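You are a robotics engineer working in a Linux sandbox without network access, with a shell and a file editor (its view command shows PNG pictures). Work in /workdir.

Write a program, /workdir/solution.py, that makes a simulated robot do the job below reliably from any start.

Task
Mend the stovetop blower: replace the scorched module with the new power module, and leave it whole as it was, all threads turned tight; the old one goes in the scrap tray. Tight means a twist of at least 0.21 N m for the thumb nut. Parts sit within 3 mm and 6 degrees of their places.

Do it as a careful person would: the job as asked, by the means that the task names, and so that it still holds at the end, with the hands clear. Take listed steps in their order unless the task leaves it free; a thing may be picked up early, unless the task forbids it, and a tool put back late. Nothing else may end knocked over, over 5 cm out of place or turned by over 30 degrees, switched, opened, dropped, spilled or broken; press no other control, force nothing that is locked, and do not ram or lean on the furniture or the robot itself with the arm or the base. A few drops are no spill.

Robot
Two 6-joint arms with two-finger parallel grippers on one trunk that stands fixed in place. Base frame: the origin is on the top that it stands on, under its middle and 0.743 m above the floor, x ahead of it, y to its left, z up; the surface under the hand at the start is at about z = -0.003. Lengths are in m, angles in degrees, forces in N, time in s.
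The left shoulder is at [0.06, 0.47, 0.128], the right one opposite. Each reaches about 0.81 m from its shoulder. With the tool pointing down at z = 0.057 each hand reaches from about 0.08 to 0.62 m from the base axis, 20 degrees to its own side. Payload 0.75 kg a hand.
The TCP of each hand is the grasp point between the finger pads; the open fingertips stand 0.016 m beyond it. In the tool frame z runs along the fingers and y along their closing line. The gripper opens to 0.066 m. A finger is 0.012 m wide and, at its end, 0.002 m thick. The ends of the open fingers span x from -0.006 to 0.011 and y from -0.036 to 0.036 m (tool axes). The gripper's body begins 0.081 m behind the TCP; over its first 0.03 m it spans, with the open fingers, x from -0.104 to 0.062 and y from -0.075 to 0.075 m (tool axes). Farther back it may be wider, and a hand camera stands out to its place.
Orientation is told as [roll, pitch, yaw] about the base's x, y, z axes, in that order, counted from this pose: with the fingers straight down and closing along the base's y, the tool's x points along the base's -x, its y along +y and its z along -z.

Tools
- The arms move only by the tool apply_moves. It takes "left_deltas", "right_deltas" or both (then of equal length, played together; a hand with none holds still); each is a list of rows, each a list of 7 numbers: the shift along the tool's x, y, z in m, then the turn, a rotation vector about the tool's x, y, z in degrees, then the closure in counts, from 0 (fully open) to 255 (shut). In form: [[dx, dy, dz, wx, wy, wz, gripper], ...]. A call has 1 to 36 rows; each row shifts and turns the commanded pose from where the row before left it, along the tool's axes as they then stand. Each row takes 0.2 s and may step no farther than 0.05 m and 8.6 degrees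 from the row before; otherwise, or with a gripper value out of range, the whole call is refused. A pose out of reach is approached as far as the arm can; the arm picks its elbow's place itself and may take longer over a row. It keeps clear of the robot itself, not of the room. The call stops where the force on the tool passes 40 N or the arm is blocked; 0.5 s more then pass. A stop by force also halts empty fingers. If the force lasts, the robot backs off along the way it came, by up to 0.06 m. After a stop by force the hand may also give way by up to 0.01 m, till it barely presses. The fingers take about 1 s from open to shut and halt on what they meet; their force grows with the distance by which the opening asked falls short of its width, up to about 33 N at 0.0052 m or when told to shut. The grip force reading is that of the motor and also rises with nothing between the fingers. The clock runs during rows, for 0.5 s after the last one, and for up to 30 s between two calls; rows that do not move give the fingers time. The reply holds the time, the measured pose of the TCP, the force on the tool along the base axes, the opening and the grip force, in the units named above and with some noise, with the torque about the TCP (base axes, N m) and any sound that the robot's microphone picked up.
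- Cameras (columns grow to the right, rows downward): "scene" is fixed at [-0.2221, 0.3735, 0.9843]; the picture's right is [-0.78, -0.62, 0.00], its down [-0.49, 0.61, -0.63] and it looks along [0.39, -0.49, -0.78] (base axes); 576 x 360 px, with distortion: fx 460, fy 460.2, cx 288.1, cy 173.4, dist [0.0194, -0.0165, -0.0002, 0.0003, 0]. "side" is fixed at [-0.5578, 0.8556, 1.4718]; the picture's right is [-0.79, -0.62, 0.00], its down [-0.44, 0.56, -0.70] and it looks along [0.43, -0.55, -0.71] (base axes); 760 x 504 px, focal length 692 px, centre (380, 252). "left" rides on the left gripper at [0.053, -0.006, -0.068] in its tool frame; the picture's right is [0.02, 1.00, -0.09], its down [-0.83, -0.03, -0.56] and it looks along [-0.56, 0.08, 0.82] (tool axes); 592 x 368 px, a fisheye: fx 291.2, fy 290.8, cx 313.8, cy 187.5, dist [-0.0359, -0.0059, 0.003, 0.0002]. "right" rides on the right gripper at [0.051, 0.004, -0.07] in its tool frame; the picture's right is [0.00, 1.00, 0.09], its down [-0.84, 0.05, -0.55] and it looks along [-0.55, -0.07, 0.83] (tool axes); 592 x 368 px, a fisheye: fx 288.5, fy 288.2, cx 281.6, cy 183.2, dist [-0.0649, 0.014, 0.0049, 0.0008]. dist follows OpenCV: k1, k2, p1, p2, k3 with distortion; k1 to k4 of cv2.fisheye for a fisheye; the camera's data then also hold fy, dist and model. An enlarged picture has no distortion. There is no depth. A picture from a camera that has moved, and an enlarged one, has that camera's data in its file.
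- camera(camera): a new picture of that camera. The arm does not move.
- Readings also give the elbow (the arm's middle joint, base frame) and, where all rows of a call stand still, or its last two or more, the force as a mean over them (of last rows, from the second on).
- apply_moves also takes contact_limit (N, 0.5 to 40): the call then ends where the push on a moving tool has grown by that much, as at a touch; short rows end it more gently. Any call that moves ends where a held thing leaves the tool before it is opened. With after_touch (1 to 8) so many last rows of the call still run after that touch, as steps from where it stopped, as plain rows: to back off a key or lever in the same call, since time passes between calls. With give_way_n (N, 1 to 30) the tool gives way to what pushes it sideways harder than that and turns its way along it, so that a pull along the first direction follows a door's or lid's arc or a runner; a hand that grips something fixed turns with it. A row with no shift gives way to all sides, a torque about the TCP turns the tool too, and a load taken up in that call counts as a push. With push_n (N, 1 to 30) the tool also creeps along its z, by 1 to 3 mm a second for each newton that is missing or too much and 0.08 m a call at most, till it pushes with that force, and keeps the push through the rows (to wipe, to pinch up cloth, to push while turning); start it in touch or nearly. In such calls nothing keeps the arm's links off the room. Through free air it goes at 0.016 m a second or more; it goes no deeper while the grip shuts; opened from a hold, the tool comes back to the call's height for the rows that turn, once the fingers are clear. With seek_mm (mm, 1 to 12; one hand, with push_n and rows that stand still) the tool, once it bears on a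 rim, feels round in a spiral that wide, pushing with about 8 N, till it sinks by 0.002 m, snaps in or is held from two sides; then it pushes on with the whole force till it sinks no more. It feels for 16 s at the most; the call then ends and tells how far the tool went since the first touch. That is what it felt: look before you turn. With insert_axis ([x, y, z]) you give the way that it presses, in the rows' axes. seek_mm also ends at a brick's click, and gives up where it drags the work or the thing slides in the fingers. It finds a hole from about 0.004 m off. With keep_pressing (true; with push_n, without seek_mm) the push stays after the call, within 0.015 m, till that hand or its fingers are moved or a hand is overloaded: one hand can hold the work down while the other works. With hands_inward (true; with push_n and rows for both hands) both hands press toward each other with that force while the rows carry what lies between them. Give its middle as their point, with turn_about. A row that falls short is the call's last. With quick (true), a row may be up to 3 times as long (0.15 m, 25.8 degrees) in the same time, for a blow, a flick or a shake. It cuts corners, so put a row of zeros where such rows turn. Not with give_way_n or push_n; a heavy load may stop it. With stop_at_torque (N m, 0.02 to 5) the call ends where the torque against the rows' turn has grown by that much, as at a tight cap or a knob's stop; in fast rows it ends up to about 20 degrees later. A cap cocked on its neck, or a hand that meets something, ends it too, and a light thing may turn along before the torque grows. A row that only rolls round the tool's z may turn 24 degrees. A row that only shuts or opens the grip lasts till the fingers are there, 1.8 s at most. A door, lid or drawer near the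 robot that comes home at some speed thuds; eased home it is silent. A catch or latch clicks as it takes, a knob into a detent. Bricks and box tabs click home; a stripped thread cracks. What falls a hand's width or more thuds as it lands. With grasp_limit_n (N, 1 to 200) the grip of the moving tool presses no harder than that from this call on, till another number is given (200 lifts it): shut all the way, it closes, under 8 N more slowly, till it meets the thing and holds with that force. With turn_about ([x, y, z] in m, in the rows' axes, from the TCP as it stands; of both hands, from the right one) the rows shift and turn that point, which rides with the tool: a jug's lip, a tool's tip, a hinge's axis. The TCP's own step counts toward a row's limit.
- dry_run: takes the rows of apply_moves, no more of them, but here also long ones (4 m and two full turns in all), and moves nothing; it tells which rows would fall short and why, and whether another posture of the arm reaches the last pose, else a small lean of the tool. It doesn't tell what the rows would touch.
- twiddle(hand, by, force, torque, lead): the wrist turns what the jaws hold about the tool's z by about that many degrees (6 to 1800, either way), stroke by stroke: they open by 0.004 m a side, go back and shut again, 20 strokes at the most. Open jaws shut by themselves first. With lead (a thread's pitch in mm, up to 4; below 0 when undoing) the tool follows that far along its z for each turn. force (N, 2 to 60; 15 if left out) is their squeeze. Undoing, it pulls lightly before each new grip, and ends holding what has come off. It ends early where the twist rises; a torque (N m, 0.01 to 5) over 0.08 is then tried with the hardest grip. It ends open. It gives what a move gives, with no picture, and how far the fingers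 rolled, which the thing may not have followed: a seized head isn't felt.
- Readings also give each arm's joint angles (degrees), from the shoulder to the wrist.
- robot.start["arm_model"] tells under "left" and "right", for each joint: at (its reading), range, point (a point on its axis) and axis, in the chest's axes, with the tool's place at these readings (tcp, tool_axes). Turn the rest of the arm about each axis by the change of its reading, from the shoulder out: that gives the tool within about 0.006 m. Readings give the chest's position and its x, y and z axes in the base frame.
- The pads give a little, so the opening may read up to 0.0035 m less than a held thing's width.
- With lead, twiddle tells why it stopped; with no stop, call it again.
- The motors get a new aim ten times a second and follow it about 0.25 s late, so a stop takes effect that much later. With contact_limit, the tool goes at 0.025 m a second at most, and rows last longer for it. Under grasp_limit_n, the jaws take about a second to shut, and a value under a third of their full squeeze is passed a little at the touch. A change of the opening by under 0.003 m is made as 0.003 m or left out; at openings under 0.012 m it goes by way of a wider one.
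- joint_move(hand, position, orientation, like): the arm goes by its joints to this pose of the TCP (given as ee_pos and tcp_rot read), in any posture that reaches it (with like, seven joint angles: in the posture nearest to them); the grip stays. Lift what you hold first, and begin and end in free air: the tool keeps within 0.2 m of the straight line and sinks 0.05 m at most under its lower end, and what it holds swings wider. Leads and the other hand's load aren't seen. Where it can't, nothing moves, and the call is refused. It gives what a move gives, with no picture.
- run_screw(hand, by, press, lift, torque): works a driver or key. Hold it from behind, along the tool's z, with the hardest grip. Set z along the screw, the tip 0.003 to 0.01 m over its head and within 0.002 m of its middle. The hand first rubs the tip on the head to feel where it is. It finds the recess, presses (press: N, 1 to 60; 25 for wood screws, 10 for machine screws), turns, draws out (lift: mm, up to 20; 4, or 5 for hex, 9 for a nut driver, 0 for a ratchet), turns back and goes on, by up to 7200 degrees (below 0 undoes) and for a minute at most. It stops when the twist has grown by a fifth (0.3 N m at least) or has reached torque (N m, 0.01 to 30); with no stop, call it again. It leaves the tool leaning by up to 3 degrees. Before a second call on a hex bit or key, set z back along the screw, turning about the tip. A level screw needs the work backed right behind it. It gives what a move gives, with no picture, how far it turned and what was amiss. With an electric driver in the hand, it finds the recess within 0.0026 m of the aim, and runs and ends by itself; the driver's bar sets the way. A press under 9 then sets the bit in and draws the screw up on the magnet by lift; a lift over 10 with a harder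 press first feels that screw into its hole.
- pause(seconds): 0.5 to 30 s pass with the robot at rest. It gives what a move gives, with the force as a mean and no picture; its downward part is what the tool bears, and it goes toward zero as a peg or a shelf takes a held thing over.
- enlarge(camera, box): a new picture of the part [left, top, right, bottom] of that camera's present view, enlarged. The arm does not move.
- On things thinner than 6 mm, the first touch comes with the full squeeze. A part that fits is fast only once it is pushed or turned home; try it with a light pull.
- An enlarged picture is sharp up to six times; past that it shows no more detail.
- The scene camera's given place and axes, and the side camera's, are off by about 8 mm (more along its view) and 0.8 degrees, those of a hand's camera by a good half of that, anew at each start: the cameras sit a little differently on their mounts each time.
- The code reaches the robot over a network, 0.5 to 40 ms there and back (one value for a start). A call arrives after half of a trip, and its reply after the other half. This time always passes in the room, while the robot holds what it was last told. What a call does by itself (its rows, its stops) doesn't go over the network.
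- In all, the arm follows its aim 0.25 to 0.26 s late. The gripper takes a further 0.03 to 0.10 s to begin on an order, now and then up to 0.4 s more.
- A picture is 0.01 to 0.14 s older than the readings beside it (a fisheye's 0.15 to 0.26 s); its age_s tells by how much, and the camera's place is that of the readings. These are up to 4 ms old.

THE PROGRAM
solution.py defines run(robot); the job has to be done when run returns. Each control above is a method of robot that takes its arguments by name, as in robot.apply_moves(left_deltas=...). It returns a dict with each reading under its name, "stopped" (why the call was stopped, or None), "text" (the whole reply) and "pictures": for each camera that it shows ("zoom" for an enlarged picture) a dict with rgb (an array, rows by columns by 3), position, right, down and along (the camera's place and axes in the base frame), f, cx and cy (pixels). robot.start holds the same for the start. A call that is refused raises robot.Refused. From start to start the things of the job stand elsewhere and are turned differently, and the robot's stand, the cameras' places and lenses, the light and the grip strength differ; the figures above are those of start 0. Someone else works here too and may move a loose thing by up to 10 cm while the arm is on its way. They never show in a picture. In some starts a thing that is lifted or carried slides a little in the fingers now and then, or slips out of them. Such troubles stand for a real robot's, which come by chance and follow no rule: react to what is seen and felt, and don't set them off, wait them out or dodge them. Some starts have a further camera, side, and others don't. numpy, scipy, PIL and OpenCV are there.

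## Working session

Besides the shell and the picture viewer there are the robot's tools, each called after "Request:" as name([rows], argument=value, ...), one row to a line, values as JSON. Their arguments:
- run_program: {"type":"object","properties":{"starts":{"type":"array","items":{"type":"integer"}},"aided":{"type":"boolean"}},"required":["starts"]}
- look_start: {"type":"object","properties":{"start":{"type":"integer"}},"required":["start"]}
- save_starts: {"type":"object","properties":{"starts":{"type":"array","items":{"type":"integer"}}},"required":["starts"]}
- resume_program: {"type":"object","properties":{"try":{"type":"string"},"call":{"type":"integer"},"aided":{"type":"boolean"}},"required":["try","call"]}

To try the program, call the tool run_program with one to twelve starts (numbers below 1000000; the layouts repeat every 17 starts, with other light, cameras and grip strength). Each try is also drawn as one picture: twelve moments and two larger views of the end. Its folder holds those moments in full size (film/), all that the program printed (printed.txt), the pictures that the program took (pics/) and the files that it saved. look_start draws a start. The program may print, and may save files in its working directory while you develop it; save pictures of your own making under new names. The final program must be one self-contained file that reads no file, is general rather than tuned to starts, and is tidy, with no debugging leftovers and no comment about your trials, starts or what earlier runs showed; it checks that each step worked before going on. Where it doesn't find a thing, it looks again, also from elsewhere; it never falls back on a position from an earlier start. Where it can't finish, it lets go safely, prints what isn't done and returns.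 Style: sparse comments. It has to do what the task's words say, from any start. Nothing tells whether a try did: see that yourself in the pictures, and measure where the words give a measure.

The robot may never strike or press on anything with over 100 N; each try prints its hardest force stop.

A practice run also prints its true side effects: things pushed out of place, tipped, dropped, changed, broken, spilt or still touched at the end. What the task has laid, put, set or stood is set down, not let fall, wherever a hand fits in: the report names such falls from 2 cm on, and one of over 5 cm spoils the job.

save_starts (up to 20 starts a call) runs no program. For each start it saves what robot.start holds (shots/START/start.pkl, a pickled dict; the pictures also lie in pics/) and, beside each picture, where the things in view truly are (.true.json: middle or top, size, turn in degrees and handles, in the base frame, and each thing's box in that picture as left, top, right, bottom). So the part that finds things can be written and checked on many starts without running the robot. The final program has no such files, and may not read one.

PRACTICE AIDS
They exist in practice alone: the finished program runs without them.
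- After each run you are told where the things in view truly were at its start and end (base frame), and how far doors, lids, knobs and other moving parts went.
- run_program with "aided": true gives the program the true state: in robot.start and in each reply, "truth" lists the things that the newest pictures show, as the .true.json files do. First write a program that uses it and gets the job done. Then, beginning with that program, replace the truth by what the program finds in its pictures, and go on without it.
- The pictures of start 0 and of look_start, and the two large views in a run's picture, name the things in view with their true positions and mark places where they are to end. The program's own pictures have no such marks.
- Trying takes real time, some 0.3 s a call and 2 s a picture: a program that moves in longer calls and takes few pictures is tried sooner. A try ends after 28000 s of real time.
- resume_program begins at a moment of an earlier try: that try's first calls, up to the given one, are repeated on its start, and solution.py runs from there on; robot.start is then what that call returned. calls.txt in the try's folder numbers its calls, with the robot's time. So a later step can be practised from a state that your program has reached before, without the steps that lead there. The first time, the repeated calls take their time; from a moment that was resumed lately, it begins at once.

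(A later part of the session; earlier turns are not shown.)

```bash
cd /workdir; cat dev/parts/1_geometry.py dev/parts/2_models.py dev/parts/3_vision.py
```

```text
"""Mend the stovetop blower: strip it down, swap its module, and build it up again."""
import contextlib
import itertools
from collections import namedtuple

import cv2
import numpy as np
from scipy.optimize import least_squares
from scipy.spatial import ConvexHull
from scipy.spatial.transform import Rotation

MM = 0.001
DEG = np.pi / 180


class Trouble(Exception):
    """A step that could not be done."""


class NoWay(Trouble):
    """A move for which there is no room."""


class Bump(Trouble):
    """A move that was stopped by force."""


# ---------------------------------------------------------------- poses

def pose(position=(0, 0, 0), rotation=None):
    T = np.eye(4)
    T[:3, 3] = position
    if rotation is not None:
        T[:3, :3] = rotation
    return T


def shift(x=0.0, y=0.0, z=0.0):
    return pose((x, y, z))


def turn(x=0.0, y=0.0, z=0.0):
    return pose(rotation=cv2.Rodrigues(np.array([x, y, z], float) * DEG)[0])


def inverse(T):
    return np.linalg.inv(T)


def apply(T, points):
    return np.asarray(points) @ T[:3, :3].T + T[:3, 3]


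def nudge(T, step):
    """Shifts T and turns it about its own origin, both along the outer axes."""
    return pose(T[:3, 3] + step[:3], turn(*step[3:6])[:3, :3] @ T[:3, :3])


def offset(A, B):
    """The step that nudges A into B."""
    swing = Rotation.from_matrix(B[:3, :3] @ A[:3, :3].T).as_rotvec(degrees=True)
    return np.r_[B[:3, 3] - A[:3, 3], swing]


def raised(T, height):
    return shift(z=height) @ T


def heading(vector):
    return np.arctan2(vector[1], vector[0]) / DEG


def length(vectors):
    return np.linalg.norm(vectors, axis=-1)


def unit(vectors):
    return vectors / (length(vectors)[..., None] + 1e-12)


# ---------------------------------------------------------------- shapes

def block(xs, ys, zs):
    return np.array(list(itertools.product(xs, ys, zs)), float)


def drum(x, y, radius, zs, sides=24):
    angles = np.arange(sides) * 2 * np.pi / sides
    return np.array([(x + radius * np.cos(a), y + radius * np.sin(a), z) for z in zs for a in angles])


def stitches(a, b, normal, other, spacing):
    """Rows of point, tangent and the two face normals along one edge."""
    count = max(1, round(length(b - a) / spacing))
    return [np.r_[a + (b - a) * (k + 0.5) / count, unit(b - a), normal, other] for k in range(count)]


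class Shape:
    """Convex solids, with points along their edges."""

    def __init__(self, solids, edges):
        self.solids, self.edges = solids, edges
        self.corners = np.vstack([corners for _, corners in solids])
        self.low, self.high = self.corners.min(0), self.corners.max(0)
        self.centre, self.radius = (self.low + self.high) / 2, length((self.high - self.low)[:2]) / 2

    @classmethod
    def build(cls, solids, holes=(), scale=1.0, spacing=2.5):
        hulls, edges = [], []
        for corners in solids:
            hull = ConvexHull(corners)
            planes = np.unique(hull.equations.round(5), axis=0)
            hulls.append((planes * [1, 1, 1, scale * MM], corners[hull.vertices] * scale * MM))
            for i, k in np.ndindex(hull.neighbors.shape):
                j = hull.neighbors[i, k]
                normals = hull.equations[[i, j], :3]
                if i < j and normals[0] @ normals[1] < 0.9999:
                    edges += stitches(*corners[np.delete(hull.simplices[i], k)], *normals, spacing)
        for x, y, z, radius in holes:
            rim = drum(x, y, radius, [z], 20)
            for a, b in zip(rim, np.roll(rim, 1, 0)):
                edges += stitches(a, b, (0, 0, 1), (0, 0, 0), spacing)
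        edges = np.array(edges)
        edges[:, :3] *= scale * MM
        return cls(hulls, edges)

    @classmethod
    def union(cls, shapes):
        return cls([s for shape in shapes for s in shape.solids], np.vstack([s.edges for s in shapes]))

    def at(self, T):
        back = inverse(T)
        edges = (self.edges.reshape(-1, 3) @ T[:3, :3].T).reshape(-1, 12)
        edges[:, :3] += T[:3, 3]
        return Shape([(planes @ back, apply(T, corners)) for planes, corners in self.solids], edges)

    def outline(self, eye):
        """Creases that face the eye, and the silhouettes of round faces."""
        points, _, first, second = np.split(self.edges, 4, axis=1)
        facing = [((eye - points) * normal).sum(1) > 0 for normal in (first, second)]
        crease = (first * second).sum(1) < 0.7
        return self.edges[np.where(crease, facing[0] | facing[1], facing[0] ^ facing[1]), :6]

    def hides(self, eye, points, slack=-0.15 * MM):
        hidden = np.zeros(len(points), bool)
        for planes, _ in self.solids:
            rate = (points - eye) @ planes[:, :3].T + 1e-12
            cut = (slack - planes[:, :3] @ eye - planes[:, 3]) / rate
            hidden |= np.where(rate < 0, cut, 0).max(1) < np.where(rate > 0, cut, 1).min(1).clip(max=1)
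        return hidden

    def distance(self, points, limit):
        points = points[((points > self.low - limit) & (points < self.high + limit)).all(1)]
        for planes, corners in self.solids:
            near = ((points > corners.min(0) - limit) & (points < corners.max(0) + limit)).all(1)
            if near.any():
                limit = min(limit, (points[near] @ planes[:, :3].T + planes[:, 3]).max(1).min())
                if limit < 0:
                    break
        return limit

    def clearance(self, others, limit):
        for other in others:
            if limit > 0 and (self.low < other.high + limit).all() and (self.high > other.low - limit).all():
                limit = self.distance(other.edges[:, :3], other.distance(self.edges[:, :3], limit))
        return limit


# ---------------------------------------------------------------- the parts, in mm at scale 1

STUD_X, STUD_TOP = 50, 156.5
SEAT = {"foot": 0, "module": 78, "copper": 90, "sink": 98, "bracket": 136, "nut": 144}
SHAFT, BLADE_PLANE = shift(z=24.5) @ turn(x=90), 37
BLADE = ((9, 4), (25, 11), (48, 16), (65, 12), (71.5, 4))


def seat(kind, scale, x=0):
    return shift(x * scale * MM, 0, SEAT[kind] * scale * MM)


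def bores(z):
    return [(x, 0, z, 3.2) for x in (-STUD_X, STUD_X)]


def propeller():
    blade = np.array([(r, side * w, t) for r, w in BLADE for side in (-1, 1) for t in (-1, 1)])
    blades = [apply(shift(z=BLADE_PLANE) @ turn(z=90 * k) @ turn(x=20), blade) for k in range(4)]
    return [apply(SHAFT, solid) for solid in blades + [drum(0, 0, 11, (30, 53.5), 16)]]


def model(kind, scale):
    studs = (-STUD_X, STUD_X)
    if kind == "foot":
        rims = [block((-24, 24), (s * 21, s * 24), (78, 80.5)) for s in (-1, 1)]
        solids = [block((-62, 62), (-42, 42), (0, 7.5)), block((-62, 62), (-26, 26), (70, 78))]
        solids += rims + [apply(turn(z=90), rim) for rim in rims]
        solids += [np.vstack([drum(x, 0, 2.5, (78, STUD_TOP - 0.6), 16), drum(x, 0, 1.9, [STUD_TOP], 16)]) for x in studs]
        return Shape.build(solids, (), scale)
    if kind == "module":
        return Shape.build([block((-20, 20), (-20, 20), (0, 12))], (), scale, 1.5)
    if kind == "copper":
        return Shape.build([block((-60, 60), (-20, 20), (0, 8))], bores(8), scale)
    if kind == "sink":
        fins = [block((x - 1.1, x + 1.1), (-25, 25), (5, 38)) for x in np.linspace(-36, 36, 9)]
        tubes = [drum(x, 0, 8, (5, 38)) for x in studs]
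        return Shape.build([block((-62, 62), (-25, 25), (0, 5))] + fins + tubes, bores(38), scale, 4)
    if kind == "bracket":
        solids = [block((-60, 60), (-15, 15), (0, 7)), apply(SHAFT, drum(0, 0, 14.2, (-16, 26)))]
        return Shape.build(solids + propeller(), bores(7), scale)
    if kind == "nut":
        return Shape.build([drum(0, 0, 12.8, (5, 15), 36), drum(0, 0, 7, (0, 5))], [(0, 0, 15, 3)], scale)
    walls = [block((-62, 62), (s * 44.5, s * 47.5), (4, 24)) for s in (-1, 1)]
    walls += [block((s * 59, s * 62), (-47.5, 47.5), (4, 24)) for s in (-1, 1)]
    return Shape.build(walls + [block((-62, 62), (-47.5, 47.5), (0, 4))], spacing=5)


FINGER = Shape.build([np.vstack([block((-2.6, 7.8), (0, 1.5), [16.8]), block((-20, 21), (6, 26), [-36]),
                                 block((-27, 27), (8.5, 28), (-55, -72))])], spacing=4)
PALM = Shape.build([block((-20, 20), (-30, 30), (-58, -78)), block((-22, 22), (-75, 75), (-78, -102)),
                    block((40, 64), (-17, 17), (-68, -125)), block((-108, 40), (-23, 23), (-90, -140)),
                    block((-35, 35), (-35, 35), (-100, -230))], spacing=8)
PAD = shift(2.6 * MM, 0, 16.8 * MM)
SLEEVE = Shape.build([drum(0, 0, 42, (-30, 330), 8)], spacing=15)
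POLE = Shape.build([np.vstack([drum(0, 0, 58, (-10, 25), 12), drum(0, 0, 36, [125], 12)]),
                    np.vstack([drum(0, 0, 24, (0, 110), 8), drum(-200, 0, 24, (0, 600), 8)])], spacing=10)
BASES = [Shape.build([block((-90, 190), (y - 110, y + 110), (-10, 25)), drum(60, y, 90, (25, 180), 12)], spacing=15)
         for y in (-470, 470)]
LEAFLET = Shape.build([block((0, 192), (-210, 210), (0, 4)),
                       np.vstack([block((1, 5), (-210, 210), [4]), block((150, 154), (-210, 210), [265])])], spacing=12)


def easel(margin):
    """A wedge round the leaflet and its stand, with that margin (mm) at the foot and a wide one at the top."""
    foot = block((-margin, 192 + 2 * margin), (-210 - 2 * margin, 210 + 2 * margin), (0, 10))
    return Shape.build([np.vstack([foot, block((145, 230), (-250, 250), [295])])], spacing=10)


def fingers(gap):
    return Shape.union([FINGER.at(np.diag([1, side, 1, 1.0]) @ shift(y=gap / 2)) for side in (-1, 1)])

# ---------------------------------------------------------------- vision

def camera_pose(picture):
    u, _, v = np.linalg.svd(np.column_stack([picture[k] for k in ("right", "down", "along")]))
    return pose(picture["position"], u @ v)


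def pixels(lens, points):
    """Picture places of points that are given in the camera's own axes."""
    if lens.get("model") == "fisheye":
        radius = length(points[..., :2]) + 1e-12
        angle = np.arctan2(radius, points[..., 2]).clip(max=1.4)
        gain = angle * np.polyval([*lens["dist"][::-1], 1], angle ** 2) / radius
    else:
        gain = 1 / points[..., 2].clip(min=1e-4)
    return points[..., :2] * gain[..., None] * [lens["f"], lens.get("fy", lens["f"])] + [lens["cx"], lens["cy"]]


def sample(image, places):
    return cv2.remap(image, places.astype("f4"), None, cv2.INTER_LINEAR, borderValue=(90, 90, 90))


def tint(colour, image):
    """How well each pixel of a white-balanced plan view has this colour, from 0 to 1."""
    r, g, b = cv2.split(cv2.GaussianBlur(image, (0, 0), 1) + 6)
    warm, red = (r - b) / (r + b), (r - g) / (r + g)
    if colour == "brass":
        return np.clip(np.minimum(warm * 6 - 0.5, 3.6 - red * 8), 0, 1)
    if colour == "red":
        return np.clip(red * 8 - 1.6, 0, 1)
    if colour == "warm":
        return np.clip(warm * 6 - 1, 0, 1)
    level = (r + g + b) / 3
    level = level / (cv2.medianBlur((level / 2).clip(0, 255).astype("u1"), 101) * 2.0 + 1)
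    return np.clip(np.minimum(level * 5 - 5, 2 - abs(warm) * 8), 0, 1)


class View:
    """A hand camera's picture, with the joint angles at which it was taken."""

    def __init__(self, arm, picture):
        self.arm, self.q, self.gap, self.lens = arm, arm.q, arm.gap, picture
        self.mount = inverse(arm.forward(arm.q)) @ camera_pose(picture)
        image = np.asarray(picture["rgb"], "f4") / arm.white
        self.image = cv2.GaussianBlur(image * np.float32(130 / max(np.percentile(image, 80), 15)), (0, 0), 0.8)
        self.size = np.array(image.shape[1::-1])

    def tool(self, errors=None):
        return self.arm.tool(self.q, errors)

    def camera(self, errors=None):
        return self.tool(errors) @ nudge(self.mount, (self.arm.errors if errors is None else errors)[11:17])

    def shows(self, points, covers=()):
        camera = self.camera()
        local = apply(inverse(camera), points)
        places = pixels(self.lens, local)
        shown = (places > 4).all(1) & (places < self.size - 5).all(1) & (unit(local)[:, 2] > 0.55)
        shown[shown] = ~fingers(self.gap).at(self.tool()).hides(camera[:3, 3], points[shown], self.arm.doubt)
        for cover in covers:
            shown[shown] = ~cover.hides(camera[:3, 3], points[shown])
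        return shown

    def edges(self, shape, T, covers=()):
        """The shape's edge points and tangents that this picture can show."""
        edges = shape.outline(apply(inverse(T), self.camera()[:3, 3]))
        return edges[self.shows(apply(T, edges[:, :3]), [shape.at(T), *covers])]

    def trace(self, edges, relative, reach):
        """Seeks each edge across its direction; gives the places found, the normals and the strengths."""
        if not len(edges):
            return np.zeros((0, 2)), np.zeros((0, 2)), np.zeros(0)
        places = pixels(self.lens, apply(relative, edges[:, :3]))
        along = unit(pixels(self.lens, apply(relative, edges[:, :3] + 1e-5 * edges[:, 3:])) - places)
        across = along[:, ::-1] * [1, -1]
        steps = np.arange(-reach - 2, reach + 3)
        line = places[:, None] + steps[:, None] * across[:, None]
        strips = [sample(self.image, line + k * along[:, None]) for k in (-2, 0, 2)]
        profile = sum(strips) / 3
        slope = length(profile[:, 2:] - profile[:, :-2])
        before, middle, after = slope[:, :-2], slope[:, 1:-1], slope[:, 2:]
        floor = 2.5 + 0.03 * length(profile[:, 2:-2]) + 0.7 * length(strips[2] - strips[0])[:, 2:-2]
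        strength = (middle >= before) * (middle > after) * middle ** 2 / (middle ** 2 + floor ** 2)
        best = np.arange(len(edges)), (strength * middle ** 0.3 * np.exp(-(steps[2:-2] / reach) ** 2 * 1.5)).argmax(1)
        fraction = (after - before)[best] / (2 * (2 * middle - before - after)[best].clip(min=1e-3))
        return places + (steps[2:-2][best[1]] + fraction.clip(-0.5, 0.5))[:, None] * across, across, strength[best]

    def agreement(self, shape, T, covers=()):
        """The share of the shape's edges that the picture has where they should be."""
        edges, relative = self.edges(shape, T, covers), inverse(self.camera()) @ T
        found, _, strength = self.trace(edges, relative, 3)
        miss = length(found - pixels(self.lens, apply(relative, edges[:, :3])))
        return (strength * np.exp(-(miss / 1.8) ** 2)).sum() / (len(edges) + 5)

    def tinted(self, body, colour, covers):
        """Whether the uncovered top of a flat body has this colour."""
        image, grid = self.plan(shift(*body.centre[:2], body.high[2] - MM), 100, MM)
        points = grid.reshape(-1, 3)
        top = body.hides(self.camera()[:3, 3], points) & self.shows(points, covers)
        return tint(colour, image).ravel()[top].sum() > 0.3 * top.sum()

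    def plan(self, plane, half, cell):
        """The picture laid out on a frame's x-y plane, and that plane's points."""
        steps = np.arange(-half, half + 1) * cell
        grid = apply(plane, np.stack([*np.meshgrid(steps, steps), np.zeros((len(steps),) * 2)], -1))
        camera = self.camera()
        blur = 0.4 * cell * self.lens["f"] / length((camera - plane)[:3, 3])
        image = cv2.GaussianBlur(self.image, (0, 0), blur) if blur > 0.6 else self.image
        return sample(image, pixels(self.lens, apply(inverse(camera), grid))), grid

    def match(self, shape, guesses, radius, covers=(), colour=None, keep=3, axes=None):
        """Slides each guessed pose over the picture, along x and y of the axes; gives the best (score, pose) pairs."""
        plane = pose(guesses[0][:3, 3], axes)
        plane = plane @ shift(z=np.percentile(apply(inverse(plane) @ guesses[0], shape.corners)[:, 2], 60))
        eye, flat = self.camera()[:3, 3], inverse(plane)
        cell = float(np.clip(length(apply(flat, eye)) / 300, 0.5 * MM, MM))
        span = int(radius / cell)
        rim = int((length(apply(flat @ guesses[0], shape.corners)).max() * 1.2 + 0.01) / cell)
        image, grid = self.plan(plane, span + rim, cell)
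        gy, gx = np.gradient(np.log(cv2.GaussianBlur(image, (0, 0), 0.7) + 25), axis=(0, 1))
        field = np.stack([(gx * gx - gy * gy).sum(-1), (2 * gx * gy).sum(-1)], -1)
        field /= (gx * gx + gy * gy).sum(-1)[..., None] + 0.04 ** 2
        hue = tint(colour, image).astype("f4") if colour else 1
        if covers and radius >= 0.06:
            shown = self.shows(grid[::4, ::4].reshape(-1, 3), covers).reshape(grid[::4, ::4].shape[:2])
            shown = cv2.resize(shown.astype("f4"), image.shape[:2])
            field, hue = field * shown[..., None], hue * shown
        results = []
        for T in guesses:
            placed = shape.at(T)
            edges = placed.outline(eye)
            edges = edges[~placed.hides(eye, edges[:, :3])]
            whole = len(edges)
            if radius < 0.06:
                edges = edges[self.shows(edges[:, :3], covers)]
            rays = (np.stack([edges[:, :3], edges[:, :3] + 1e-5 * edges[:, 3:]]) - eye) @ plane[:3, :3]
            spots = (apply(flat, eye) - rays * apply(flat, eye)[2] / rays[..., 2:].clip(max=-1e-3))[..., :2] / cell
            spots = spots[:, (abs(spots[0]) < rim - 1).all(1)]
            if spots.shape[1] < 15:
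                continue
            dx, dy = unit(spots[1] - spots[0]).T
            cells = (spots[0] + rim).round().astype("i4")
            stencil = np.zeros((2 * rim + 1, 2 * rim + 1, 2), "f4")
            np.add.at(stencil, (cells[:, 1], cells[:, 0]), np.c_[dy * dy - dx * dx, -2 * dx * dy])
            score = cv2.matchTemplate(field, stencil, cv2.TM_CCORR) / (len(cells) * whole) ** 0.5
            if colour:
                patch = cv2.fillConvexPoly(np.zeros(stencil.shape[:2], "f4"), cv2.convexHull(cells), 1)
                score = (score + 0.1) * cv2.matchTemplate(hue, patch / patch.sum(), cv2.TM_CCORR) ** 2
            for _ in range(keep):
                _, top, _, spot = cv2.minMaxLoc(score)
                results.append((top, plane @ shift(*(np.array(spot) - span) * cell) @ flat @ T))
                cv2.circle(score, spot, max(5, span // 12), -1, -1)
        return sorted(results, key=lambda result: -result[0])[:keep]


def adjust(sightings, spread, reaches, start=None):
    """Fits values with the given prior spread so that the edges fall on those in the pictures.

    Each sighting is a view, its edges, and their pose in the camera as a function of the values.
    """
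    spread = np.array(spread, float)
    values = np.zeros(len(spread)) if start is None else np.array(start, float)
    for reach in reaches:
        rows, misses, weights = [], [], []
        for view, edges, relative in sightings:
            found, across, strength = view.trace(edges, relative(values), reach)
            trials = values + np.vstack([0 * spread, np.diag(spread) * 1e-3])
            gaps = np.array([((pixels(view.lens, apply(relative(v), edges[:, :3])) - found) * across).sum(1)
                             for v in trials])
            rows.append((gaps[1:] - gaps[0]).T * 1e3)
            misses.append(gaps[0])
            weights.append(strength ** 2 * 100 / (len(edges) + 50))
        rows, misses, weights = np.vstack(rows), np.concatenate(misses), np.concatenate(weights)
        step = np.zeros(len(spread))
        for _ in range(5):
            trust = weights / (1 + ((misses + rows @ step) / (0.45 * reach)) ** 2) ** 2 * (3 / reach) ** 2
            step = -np.linalg.solve(rows.T * trust @ rows + np.eye(len(spread)), rows.T * trust @ misses + values / spread)
        values = values + step * spread
    return values


def refine(view, shape, T, spread, covers=(), reaches=(8, 5, 3, 3, 3)):
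    """How well the shape fits the view near T, and the pose at which it does."""
    camera = inverse(view.camera())
    sighting = view, view.edges(shape, T, covers), lambda step: camera @ nudge(T, step)
    fitted = nudge(T, adjust([sighting], spread, reaches))
    return view.agreement(shape, fitted, covers), fitted


def best_of(results):
    return max(results, key=lambda result: result[0], default=(0.0, None))
```

```bash
cd /workdir; cat dev/parts/4_arm.py dev/parts/5_bench.py
```

```text
# ---------------------------------------------------------------- arms

DOWN = turn(y=180)
OPEN = 0.066
SHOULDER_STIFFNESS, PRESS = 220, 9
SIGHT = np.array([-0.25, 0, 0.97])
UPPER_ARM, FOREARM, WRIST = np.array([0.05955, 0, 0.3]), 0.3, 0.1997
JOINT_LOW = np.array([-170, -95, 26, -120, 22, -170])
JOINT_HIGH = np.array([170, 66, 168, 120, 122, 170])
# base shift and tilt, joint offsets, camera shift and turn
ERROR_SPREAD = np.r_[[0.012] * 3, 0.3, 0.3, 2.5, 1, 1, 3, 2, 3, [0.006] * 3, [0.5] * 3]


def within_limits(path, slack=0):
    return all(((q > JOINT_LOW - slack) & (q < JOINT_HIGH + slack)).all() for q in path)


class Kinematics:
    """One arm's geometry in degrees, with the errors that the pictures reveal."""

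    def __init__(self, side):
        self.side, self.sign = side, 1 if side == "left" else -1
        self.shoulder = np.array([0.06, 0.47 * self.sign, 0.1281])
        self.errors = np.zeros(len(ERROR_SPREAD))
        self.doubt = 8 * MM

    def elbow(self, q):
        return pose(self.shoulder) @ turn(z=q[0]) @ turn(y=q[1]) @ pose(UPPER_ARM) @ turn(y=q[2])

    def forward(self, q):
        return self.elbow(q) @ shift(z=FOREARM) @ turn(z=q[3]) @ turn(y=q[4]) @ turn(z=q[5]) @ shift(z=WRIST)

    def backward(self, T):
        wrist = T[:3, 3] - T[:3, 2] * WRIST - self.shoulder
        upper, crook = length(UPPER_ARM), np.arctan2(UPPER_ARM[0], UPPER_ARM[2])
        bend = np.arccos(np.clip((wrist @ wrist - upper ** 2 - FOREARM ** 2) / (2 * upper * FOREARM), -1, 1))
        lift = np.arctan2(length(wrist[:2]), wrist[2]) - np.arctan2(FOREARM * np.sin(bend), upper + FOREARM * np.cos(bend))
        rest = (turn(z=heading(wrist)) @ turn(y=(lift + bend) / DEG)).T @ T
        return np.array([heading(wrist), (lift - crook) / DEG, (bend + crook) / DEG, heading(rest[:2, 2]),
                         np.arccos(np.clip(rest[2, 2], -1, 1)) / DEG, heading([-rest[2, 0], rest[2, 1]])])

    def footing(self, errors):
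        return pose(self.shoulder + errors[:3]) @ turn(*errors[3:5]) @ pose(-self.shoulder)

    def tool(self, q, errors=None):
        errors = self.errors if errors is None else errors
        return self.footing(errors) @ self.forward(q + errors[5:11])

    def joints(self, T):
        return self.backward(inverse(self.footing(self.errors)) @ T) - self.errors[5:11]

    def span(self, T):
        return length(T[:2, 3] - self.shoulder[:2])

    def reaches(self, *poses):
        return within_limits(map(self.joints, poses))


class Arm(Kinematics):
    """Drives one arm joint by joint, allowing for how far each joint trails its command."""

    def __init__(self, robot, side):
        super().__init__(side)
        self.robot, self.closure, self.squeeze = robot, 0, 200
        self.white, self.load = None, 0
        self.lag = np.array([[-0.1, -0.4, -0.4, -0.15, -0.3, -0.1], [0.1, 0.6, -0.05, 0.1, 0.3, 0.15]])
        self.read(robot.start)
        self.command, self.aim = self.forward(self.q), self.q
        self.lens = robot.start["pictures"][side]
        self.mount = inverse(self.command) @ camera_pose(self.lens)

    def read(self, reply):
        rotation = Rotation.from_euler("xyz", reply[self.side + "_tcp_rot"], degrees=True).as_matrix()
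        self.q = self.backward(pose(reply[self.side + "_ee_pos"], rotation) @ DOWN)
        self.gap = reply[self.side + "_finger_gap"]
        self.twist = reply[self.side + "_moment"][2]

    def here(self):
        return self.tool(self.q)

    def jump(self, q):
        """A move by the joints, which also sets the commanded pose outright."""
        T = self.forward(q)
        position = T[:3, 3].round(4)
        angles = Rotation.from_matrix((T @ DOWN)[:3, :3]).as_euler("xyz", degrees=True).round(1)
        like = np.insert(q * [-self.sign, 1, 1, -self.sign, 1, -self.sign], 2, 0)
        self.read(self.robot.joint_move(hand=self.side, position=position.tolist(), orientation=angles.tolist(),
                                        like=like.tolist()))
        self.command = pose(position, Rotation.from_euler("xyz", angles, degrees=True).as_matrix()) @ DOWN
        self.aim = self.backward(self.command)

    def row(self):
        step = offset(np.eye(4), inverse(self.command) @ self.forward(self.aim))
        step = np.r_[step[:3].round(4), step[3:].round(1)]
        self.command = self.command @ nudge(np.eye(4), step)
        return [*step.tolist(), self.closure]

    def lags(self, q):
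        """How far each joint trails a rising and a falling command; weight adds to it."""
        upper, fore, hand = np.sin(np.cumsum(q[[1, 2, 4]] + [11, -11, 0]) * DEG) * [0.306, FOREARM, WRIST]
        elbow = fore + 0.35 * hand + self.load * (fore + hand)
        return self.lag + np.outer([1.4, 3], [0, elbow + (1.6 + self.load) * upper, elbow, 0, 0, 0])

    def rows(self, path, start=None):
        last, rows = self.q if start is None else start, []
        for q in path:
            moving = abs(q - last) > 0.1
            self.aim = np.where(moving, q - np.where(q > last, *self.lags(q)), self.aim)
            last = np.where(moving, q, last)
            rows.append(self.row())
        return rows

    def rest(self, count=2):
        return [[0] * 6 + [self.closure]] * count

    def jaw_rows(self, gap, count=1):
        self.closure = int(np.clip(round(255 * (1 - gap / OPEN)), 0, 255))
        return self.rest(count)

    def play(self, rows, **limits):
        for first in range(0, len(rows), 36):
            batch = rows[first:first + 36]
            quick = any(length(row[:3]) > 0.049 or length(row[3:6]) > 8.5 for row in batch)
            reply = self.robot.apply_moves(**{self.side + "_deltas": batch}, grasp_limit_n=self.squeeze, quick=quick,
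                                           **limits)
            self.read(reply)
            if reply["stopped"] or "out of reach" in reply["text"]:
                self.jump(self.q)
                reason = reply["stopped"] or "a pose was out of reach"
                raise Bump(reason) if "force" in reason or "blocked" in reason else Trouble(reason)

    def jaws(self, gap, squeeze=None):
        self.squeeze = squeeze or self.squeeze
        self.play(self.jaw_rows(gap, 3))

    def follow(self, path, free=True):
        """Goes through these joint angles; in free air it learns the joints' lag from where they end."""
        drift = path[-1] - [self.q, *path][max(0, len(path) - 5)]
        self.play(self.rows(path) + self.rest())
        note("  moved", (self.q - path[-1]) * 10, (self.here() - self.tool(path[-1]))[:3, 3] * 1e3, drift, (self.q - self.aim) * 10)
        if free:
            news = np.clip(self.q - self.aim - self.lags(self.q), -0.6, 0.6) * [drift > 0.3, drift < -0.3]
            self.lag += 0.7 * news - 0.4 * news.clip(-0.2, 0.2)

    def line(self, start, goal, pace):
        step = offset(start, goal)
        count = int(max(2, np.ceil(length(step[:3]) / pace), np.ceil(length(step[3:]) / 5)))
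        return [self.joints(nudge(start, step * k / count)) for k in range(count + 1)]

    def move(self, goal, pace=0.012, free=True):
        self.follow(self.line(self.here(), goal, pace)[1:], free)

    def dipped(self, carried, goal):
        """Joint angles that bring a frame in the hand to goal by the shoulder and the wrist alone."""
        def miss(angles):
            return offset(self.tool(angles) @ carried, goal)[[0, 1, 2, 5]]

        q, used = self.q.copy(), [1, 3, 4, 5]
        for _ in range(4):
            slopes = np.array([miss(q) - miss(q + step) for step in 0.01 * np.eye(6)[used]]).T * 100
            q[used] += np.linalg.solve(slopes, miss(q))
        return q

    def trim(self, carried, goal, tolerance):
        """Small steps stick, so each wrist joint that is off draws back and runs up again."""
        for allowed in tolerance + np.array([0, 0, 0, 0.1, 0.2, 0.3, 0.5, 0.7, 1]) * MM:
            q = self.dipped(carried, goal)
            miss = abs(q - self.q) * DEG * [0, 0, 0, 0.22, 0.22, 0.05]
            if length(miss) < allowed:
                break
            wrong = miss > 0.55 * allowed
            self.follow([np.where(wrong, q - back, self.q) for back in (0.8, 0.8, 0.8, 0.4, 0, 0)])

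    def give(self, force):
        """How far the command has to lie below what the hand touches for it to press that hard."""
        return force * self.span(self.here()) ** 2 / SHOULDER_STIFFNESS

    def nod(self, depth):
        return np.array([0, depth / self.span(self.here()) / DEG, 0, 0, 0, 0])

    def align(self, carried, goal, height, tolerance, pace=0.008):
        """Brings a frame in the hand down to that height over goal, the last stretch by the shoulder alone."""
        self.move(self.tool(self.joints(goal @ inverse(carried)) - self.nod(height + 0.011)), pace)
        for above in (height + 5 * MM, height, height):
            if above > 0:
                self.trim(carried, goal, tolerance)
            depth = (self.here() @ carried - goal)[2, 3] - above
            if depth > 1.2 * MM:
                self.dip(depth)

    def dip(self, depth, free=True):
        self.follow([self.q + self.nod(depth * k / 3) for k in (1, 2, 3)], free)

    def touch_down(self, depth):
        """Goes down by about that depth, till something bears the load, then takes the pressure off."""
        floor, step = self.here()[2, 3] - depth, 5
        grain = MM * min(1, self.span(self.here()) / 0.4)
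        for _ in range(10):
            start = self.here()[2, 3]
            self.dip(step * grain, free=False)
            gone, left = start - self.here()[2, 3], self.here()[2, 3] - floor
            note("touch", gone * 1e3, left * 1e3)
            if left < -3 * MM or gone < 2 * grain and (left < 1.5 * MM or step > 5):
                break
            step = 9 if gone < 2 * grain else 5
        self.relax()

    def relax(self):
        self.aim = self.q - self.lags(self.q).mean(0)
        self.play([self.row()] + self.rest(1))

    def glance(self):
        picture = self.robot.camera(camera=self.side)["pictures"][self.side]
        if self.white is None:
            colours = np.asarray(picture["rgb"], "f4")[30:150].reshape(-1, 3) + 1
            bright = colours[colours.mean(1) >= np.median(colours.mean(1))]
            self.white = np.median(bright / bright.mean(1, keepdims=True), axis=0)
        return View(self, picture)

    def zoom(self, centre, radius):
        local = apply(inverse(self.here() @ nudge(self.mount, self.errors[11:])), centre)
        half = np.clip(np.arctan2(max(radius, 0.06), length(local)) * self.lens["f"], 40, 150)
        size = np.array(self.lens["rgb"].shape[1::-1])
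        middle = np.clip(pixels(self.lens, local), half, size - [half, half + 60])
        box = np.r_[middle - half, middle + half].astype(int).tolist()
        return View(self, self.robot.enlarge(camera=self.side, box=box)["pictures"]["zoom"])

    def viewpoint(self, target, height, spin=0, outward=0, sideways=0):
        """A tool pose at about that height from which target is seen clear of the fingers, or None."""
        for more in range(0, 60, 6):
            T = turn(z=heading(target - self.shoulder)) @ turn(sideways, -outward - more) @ turn(z=spin) @ DOWN
            sight = T[:3, :3] @ SIGHT
            T[:3, 3] = target + sight * (height + 0.065 - target[2]) / sight[2] - T[:3, :3] @ self.mount[:3, 3]
            if sight[2] < -0.5 and self.reaches(T):
                return T
        return None


# ---------------------------------------------------------------- the bench and the ways across it

AMPLE, REACH = 0.015, 0.53
JOINT_PACE = np.array([4, 3, 4, 6, 6, 12])
JOINT_LEVER = np.array([0.5, 0.5, 0.45, 0.25, 0.25, 0.12]) * DEG


class Thing:
    """A part, with its pose kept in the frame of the foot or the hand that carries it."""

    def __init__(self, name, kind, scale, colour=None, x=0):
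        self.name, self.kind, self.colour = name, kind, colour
        self.shape = model(kind, scale)
        self.seat = seat(kind, scale, x) if kind in SEAT else None
        self.carrier = self.local = self.berth = None
        self.twist, self.lost = 0, False

    def here(self):
        return self.carrier.here() @ self.local if self.carrier else self.local

    def place(self, T, carrier=None):
        self.carrier, self.local = carrier, inverse(carrier.here()) @ T if carrier else T

    def body(self):
        return self.shape.at(self.here())


class Bench:
    """All that is known of the work place."""

    def __init__(self, robot):
        self.arms = [Worker(robot, side, self) for side in ("left", "right")]
        self.arms[0].partner, self.arms[1].partner = self.arms[::-1]
        self.things, self.fixtures = [], []
        self.main = self.foot = self.tray = None
        self.table, self.scale, self.outlook = -0.005, 1.0, 0

    def arm_for(self, T):
        """The main arm if T is within its reach, else the nearer one."""
        return min(self.arms, key=lambda arm: 0 if arm is self.main and arm.span(T) < REACH else arm.span(T))

    def lookout(self, T):
        arm = self.arm_for(T)
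        return arm.partner if arm.blinkered() else arm

    def add(self, *details, carrier=None, **more):
        thing = Thing(*details, self.scale, **more)
        if carrier:
            thing.carrier, thing.local = carrier, thing.seat
        self.things.append(thing)
        return thing

    def named(self, name):
        return next(thing for thing in self.things if thing.name == name)

    def carried_by(self, carrier):
        return [thing for thing in self.things if thing.carrier is carrier]

    def bodies(self, skip=()):
        return self.fixtures + [thing.body() for thing in self.things if thing not in skip and thing.local is not None]


class Worker(Arm):
    """An arm that keeps clear of what stands on the bench."""

    def __init__(self, robot, side, bench):
        super().__init__(robot, side)
        self.bench, self.partner, self.away = bench, None, False
        self.home = shift(0.25, 0.4 * self.sign, 0.36) @ DOWN

    def blinkered(self):
        """Whether a big part in the hand takes up much of the camera's view."""
        return any(thing.shape.radius > 0.04 for thing in self.bench.carried_by(self))

    def limbs(self, q):
        return [PALM.at(self.tool(q)), SLEEVE.at(self.footing(self.errors) @ self.elbow(q + self.errors[5:11]))]

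    def obstacles(self, skip=()):
        waiting = self.partner.limbs(self.partner.joints(self.partner.home))
        return self.bench.bodies([*skip, *self.bench.carried_by(self)]) + waiting

    def room(self, T, gap, obstacles, limit=AMPLE, slack=0):
        """The hand's clearance at a working pose and above it; the fingers may come closer than the rest."""
        if not within_limits([self.joints(T)], slack):
            return -1
        limit = fingers(gap).at(raised(T, 4 * MM)).clearance(obstacles, limit - 4 * MM) + 4 * MM
        for limb in self.limbs(self.joints(T)):
            limit = limb.clearance(obstacles, min(limit, limb.low[2] - self.bench.table))
        hand = Shape.union([fingers(gap), PALM])
        for height in np.arange(0.03, 0.2, 0.03) if T[2, 3] < 0.06 else ():
            limit = hand.at(raised(T, height)).clearance(obstacles, limit) if limit > 0 else limit
        return limit

    def via(self, T, height=0, inward=0):
        """T lifted to that height, set more upright, and drawn toward home till the arm reaches it."""
        def drawn(step):
            return nudge(T, np.r_[step, 0, 0, heading(radial + step) - heading(radial)])

        rise, radial = max(0, height - T[2, 3]), T[:3, 3] - self.shoulder
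        T = nudge(T, np.r_[0, 0, rise, np.cross(T[:3, 2], [0, 0, -1]) / DEG * min(1, rise / 0.25)])
        home = unit((self.home[:3, 3] - T[:3, 3]) * [1, 1, 0])
        return next(filter(self.reaches, (drawn(home * (inward + 0.01 * k)) for k in range(20))), T)

    def route(self, goal):
        """A clear way to goal in three legs of joint angles: up, across and down."""
        def clearance(q):
            shapes = [moving.at(self.tool(q)), *self.limbs(q)]
            return min(shape.clearance(obstacles, min(0.05, shape.low[2] - self.bench.table)) for shape in shapes)

        def clear(a, b, margin):
            span, gone = length((b - a) * JOINT_LEVER), 0
            while gone < span:
                q = a + (b - a) * gone / span
                free = clearance(q)
                if free < min(margin, *(np.minimum(slack, 0.6 * slack) + 0.08 * length((q - ends) * JOINT_LEVER))):
                    return False
                gone += max(0.7 * free, 0.006)
            return True

        moving = Shape.union([fingers(self.gap)] + [thing.shape.at(thing.local) for thing in self.bench.carried_by(self)])
        obstacles = self.obstacles()
        choices = np.array([(12, 12, 12), (2, 12, 2), (2, 2, 2), (-3, 12, -3), (-3, 2, -3)]) * MM + 2 * self.doubt
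        start, ends = self.tool(self.q.clip(JOINT_LOW - 1, JOINT_HIGH + 1)), np.array([self.q, self.joints(goal)])
        slack = np.array([clearance(q) - MM for q in ends])
        if not self.reaches(goal) or slack[1] < 0:
            raise NoWay("the hand doesn't fit where it has to go")
        for margins, inward, height in itertools.product(choices, (0, 0.06, 0.15), (0, 0.14, 0.2, 0.25, 0.3, 0.34, 0.39)):
            up, over = self.via(start, height, inward), self.via(goal, height, inward)
            legs = [self.line(start, up, 0.06), [self.joints(up), self.joints(over)], self.line(over, goal, 0.06)]
            smooth = all(abs(np.diff(legs[k], axis=0)).max() < 40 and within_limits(legs[k], 3.8) for k in (0, 2))
            if smooth and all(clear(a, b, margins[k]) for k in (1, 0, 2) for a, b in zip(legs[k], legs[k][1:])):
                return legs
        raise NoWay("there is no clear way for the arm")

    def spread(self, gap):
        """Sets the jaws, after rising clear if there is no room for that."""
        if gap > self.gap + 2 * MM and fingers(gap).at(self.here()).clearance(self.obstacles(), AMPLE) < 8 * MM:
            self.travel(self.via(self.tool(self.q.clip(JOINT_LOW + 2, JOINT_HIGH - 2)), 0.3))
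        self.jaws(gap)

    def go_home(self):
        if self.away:
            self.travel(self.home)
            self.away = False

    def travel(self, goal):
        self.partner.go_home()
        self.away, path = True, [self.q]
        for leg in self.route(goal):
            rows = (abs(np.diff(leg, axis=0)) / JOINT_PACE).max() * (len(leg) - 1)
            if rows > 0.03:
                shares = (1 - np.cos(np.linspace(0, np.pi, int(rows) + 4)[1:])) / 2
                path += list(np.transpose([np.interp(shares, np.linspace(0, 1, len(leg)), j) for j in np.transpose(leg)]))
        self.follow(path)

    def overlook(self, target, height, spin=0, outward=0, sideways=0):
        """Takes the camera to where it sees target; tells whether there is such a place."""
        obstacles, margin = self.obstacles(), 0.015 + 3 * self.doubt
        for higher in (0, 0.03, 0.06, 0.1, 0.15, 0.2):
            T = self.viewpoint(target, height + higher, spin, outward, sideways)
            if T is not None and self.room(T, OPEN, obstacles, 2 * margin) > margin:
                with contextlib.suppress(NoWay):
                    self.travel(T)
                    if self.gap < OPEN / 2 and not self.bench.carried_by(self):
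                        self.jaws(OPEN)
                    return True
        return False
```

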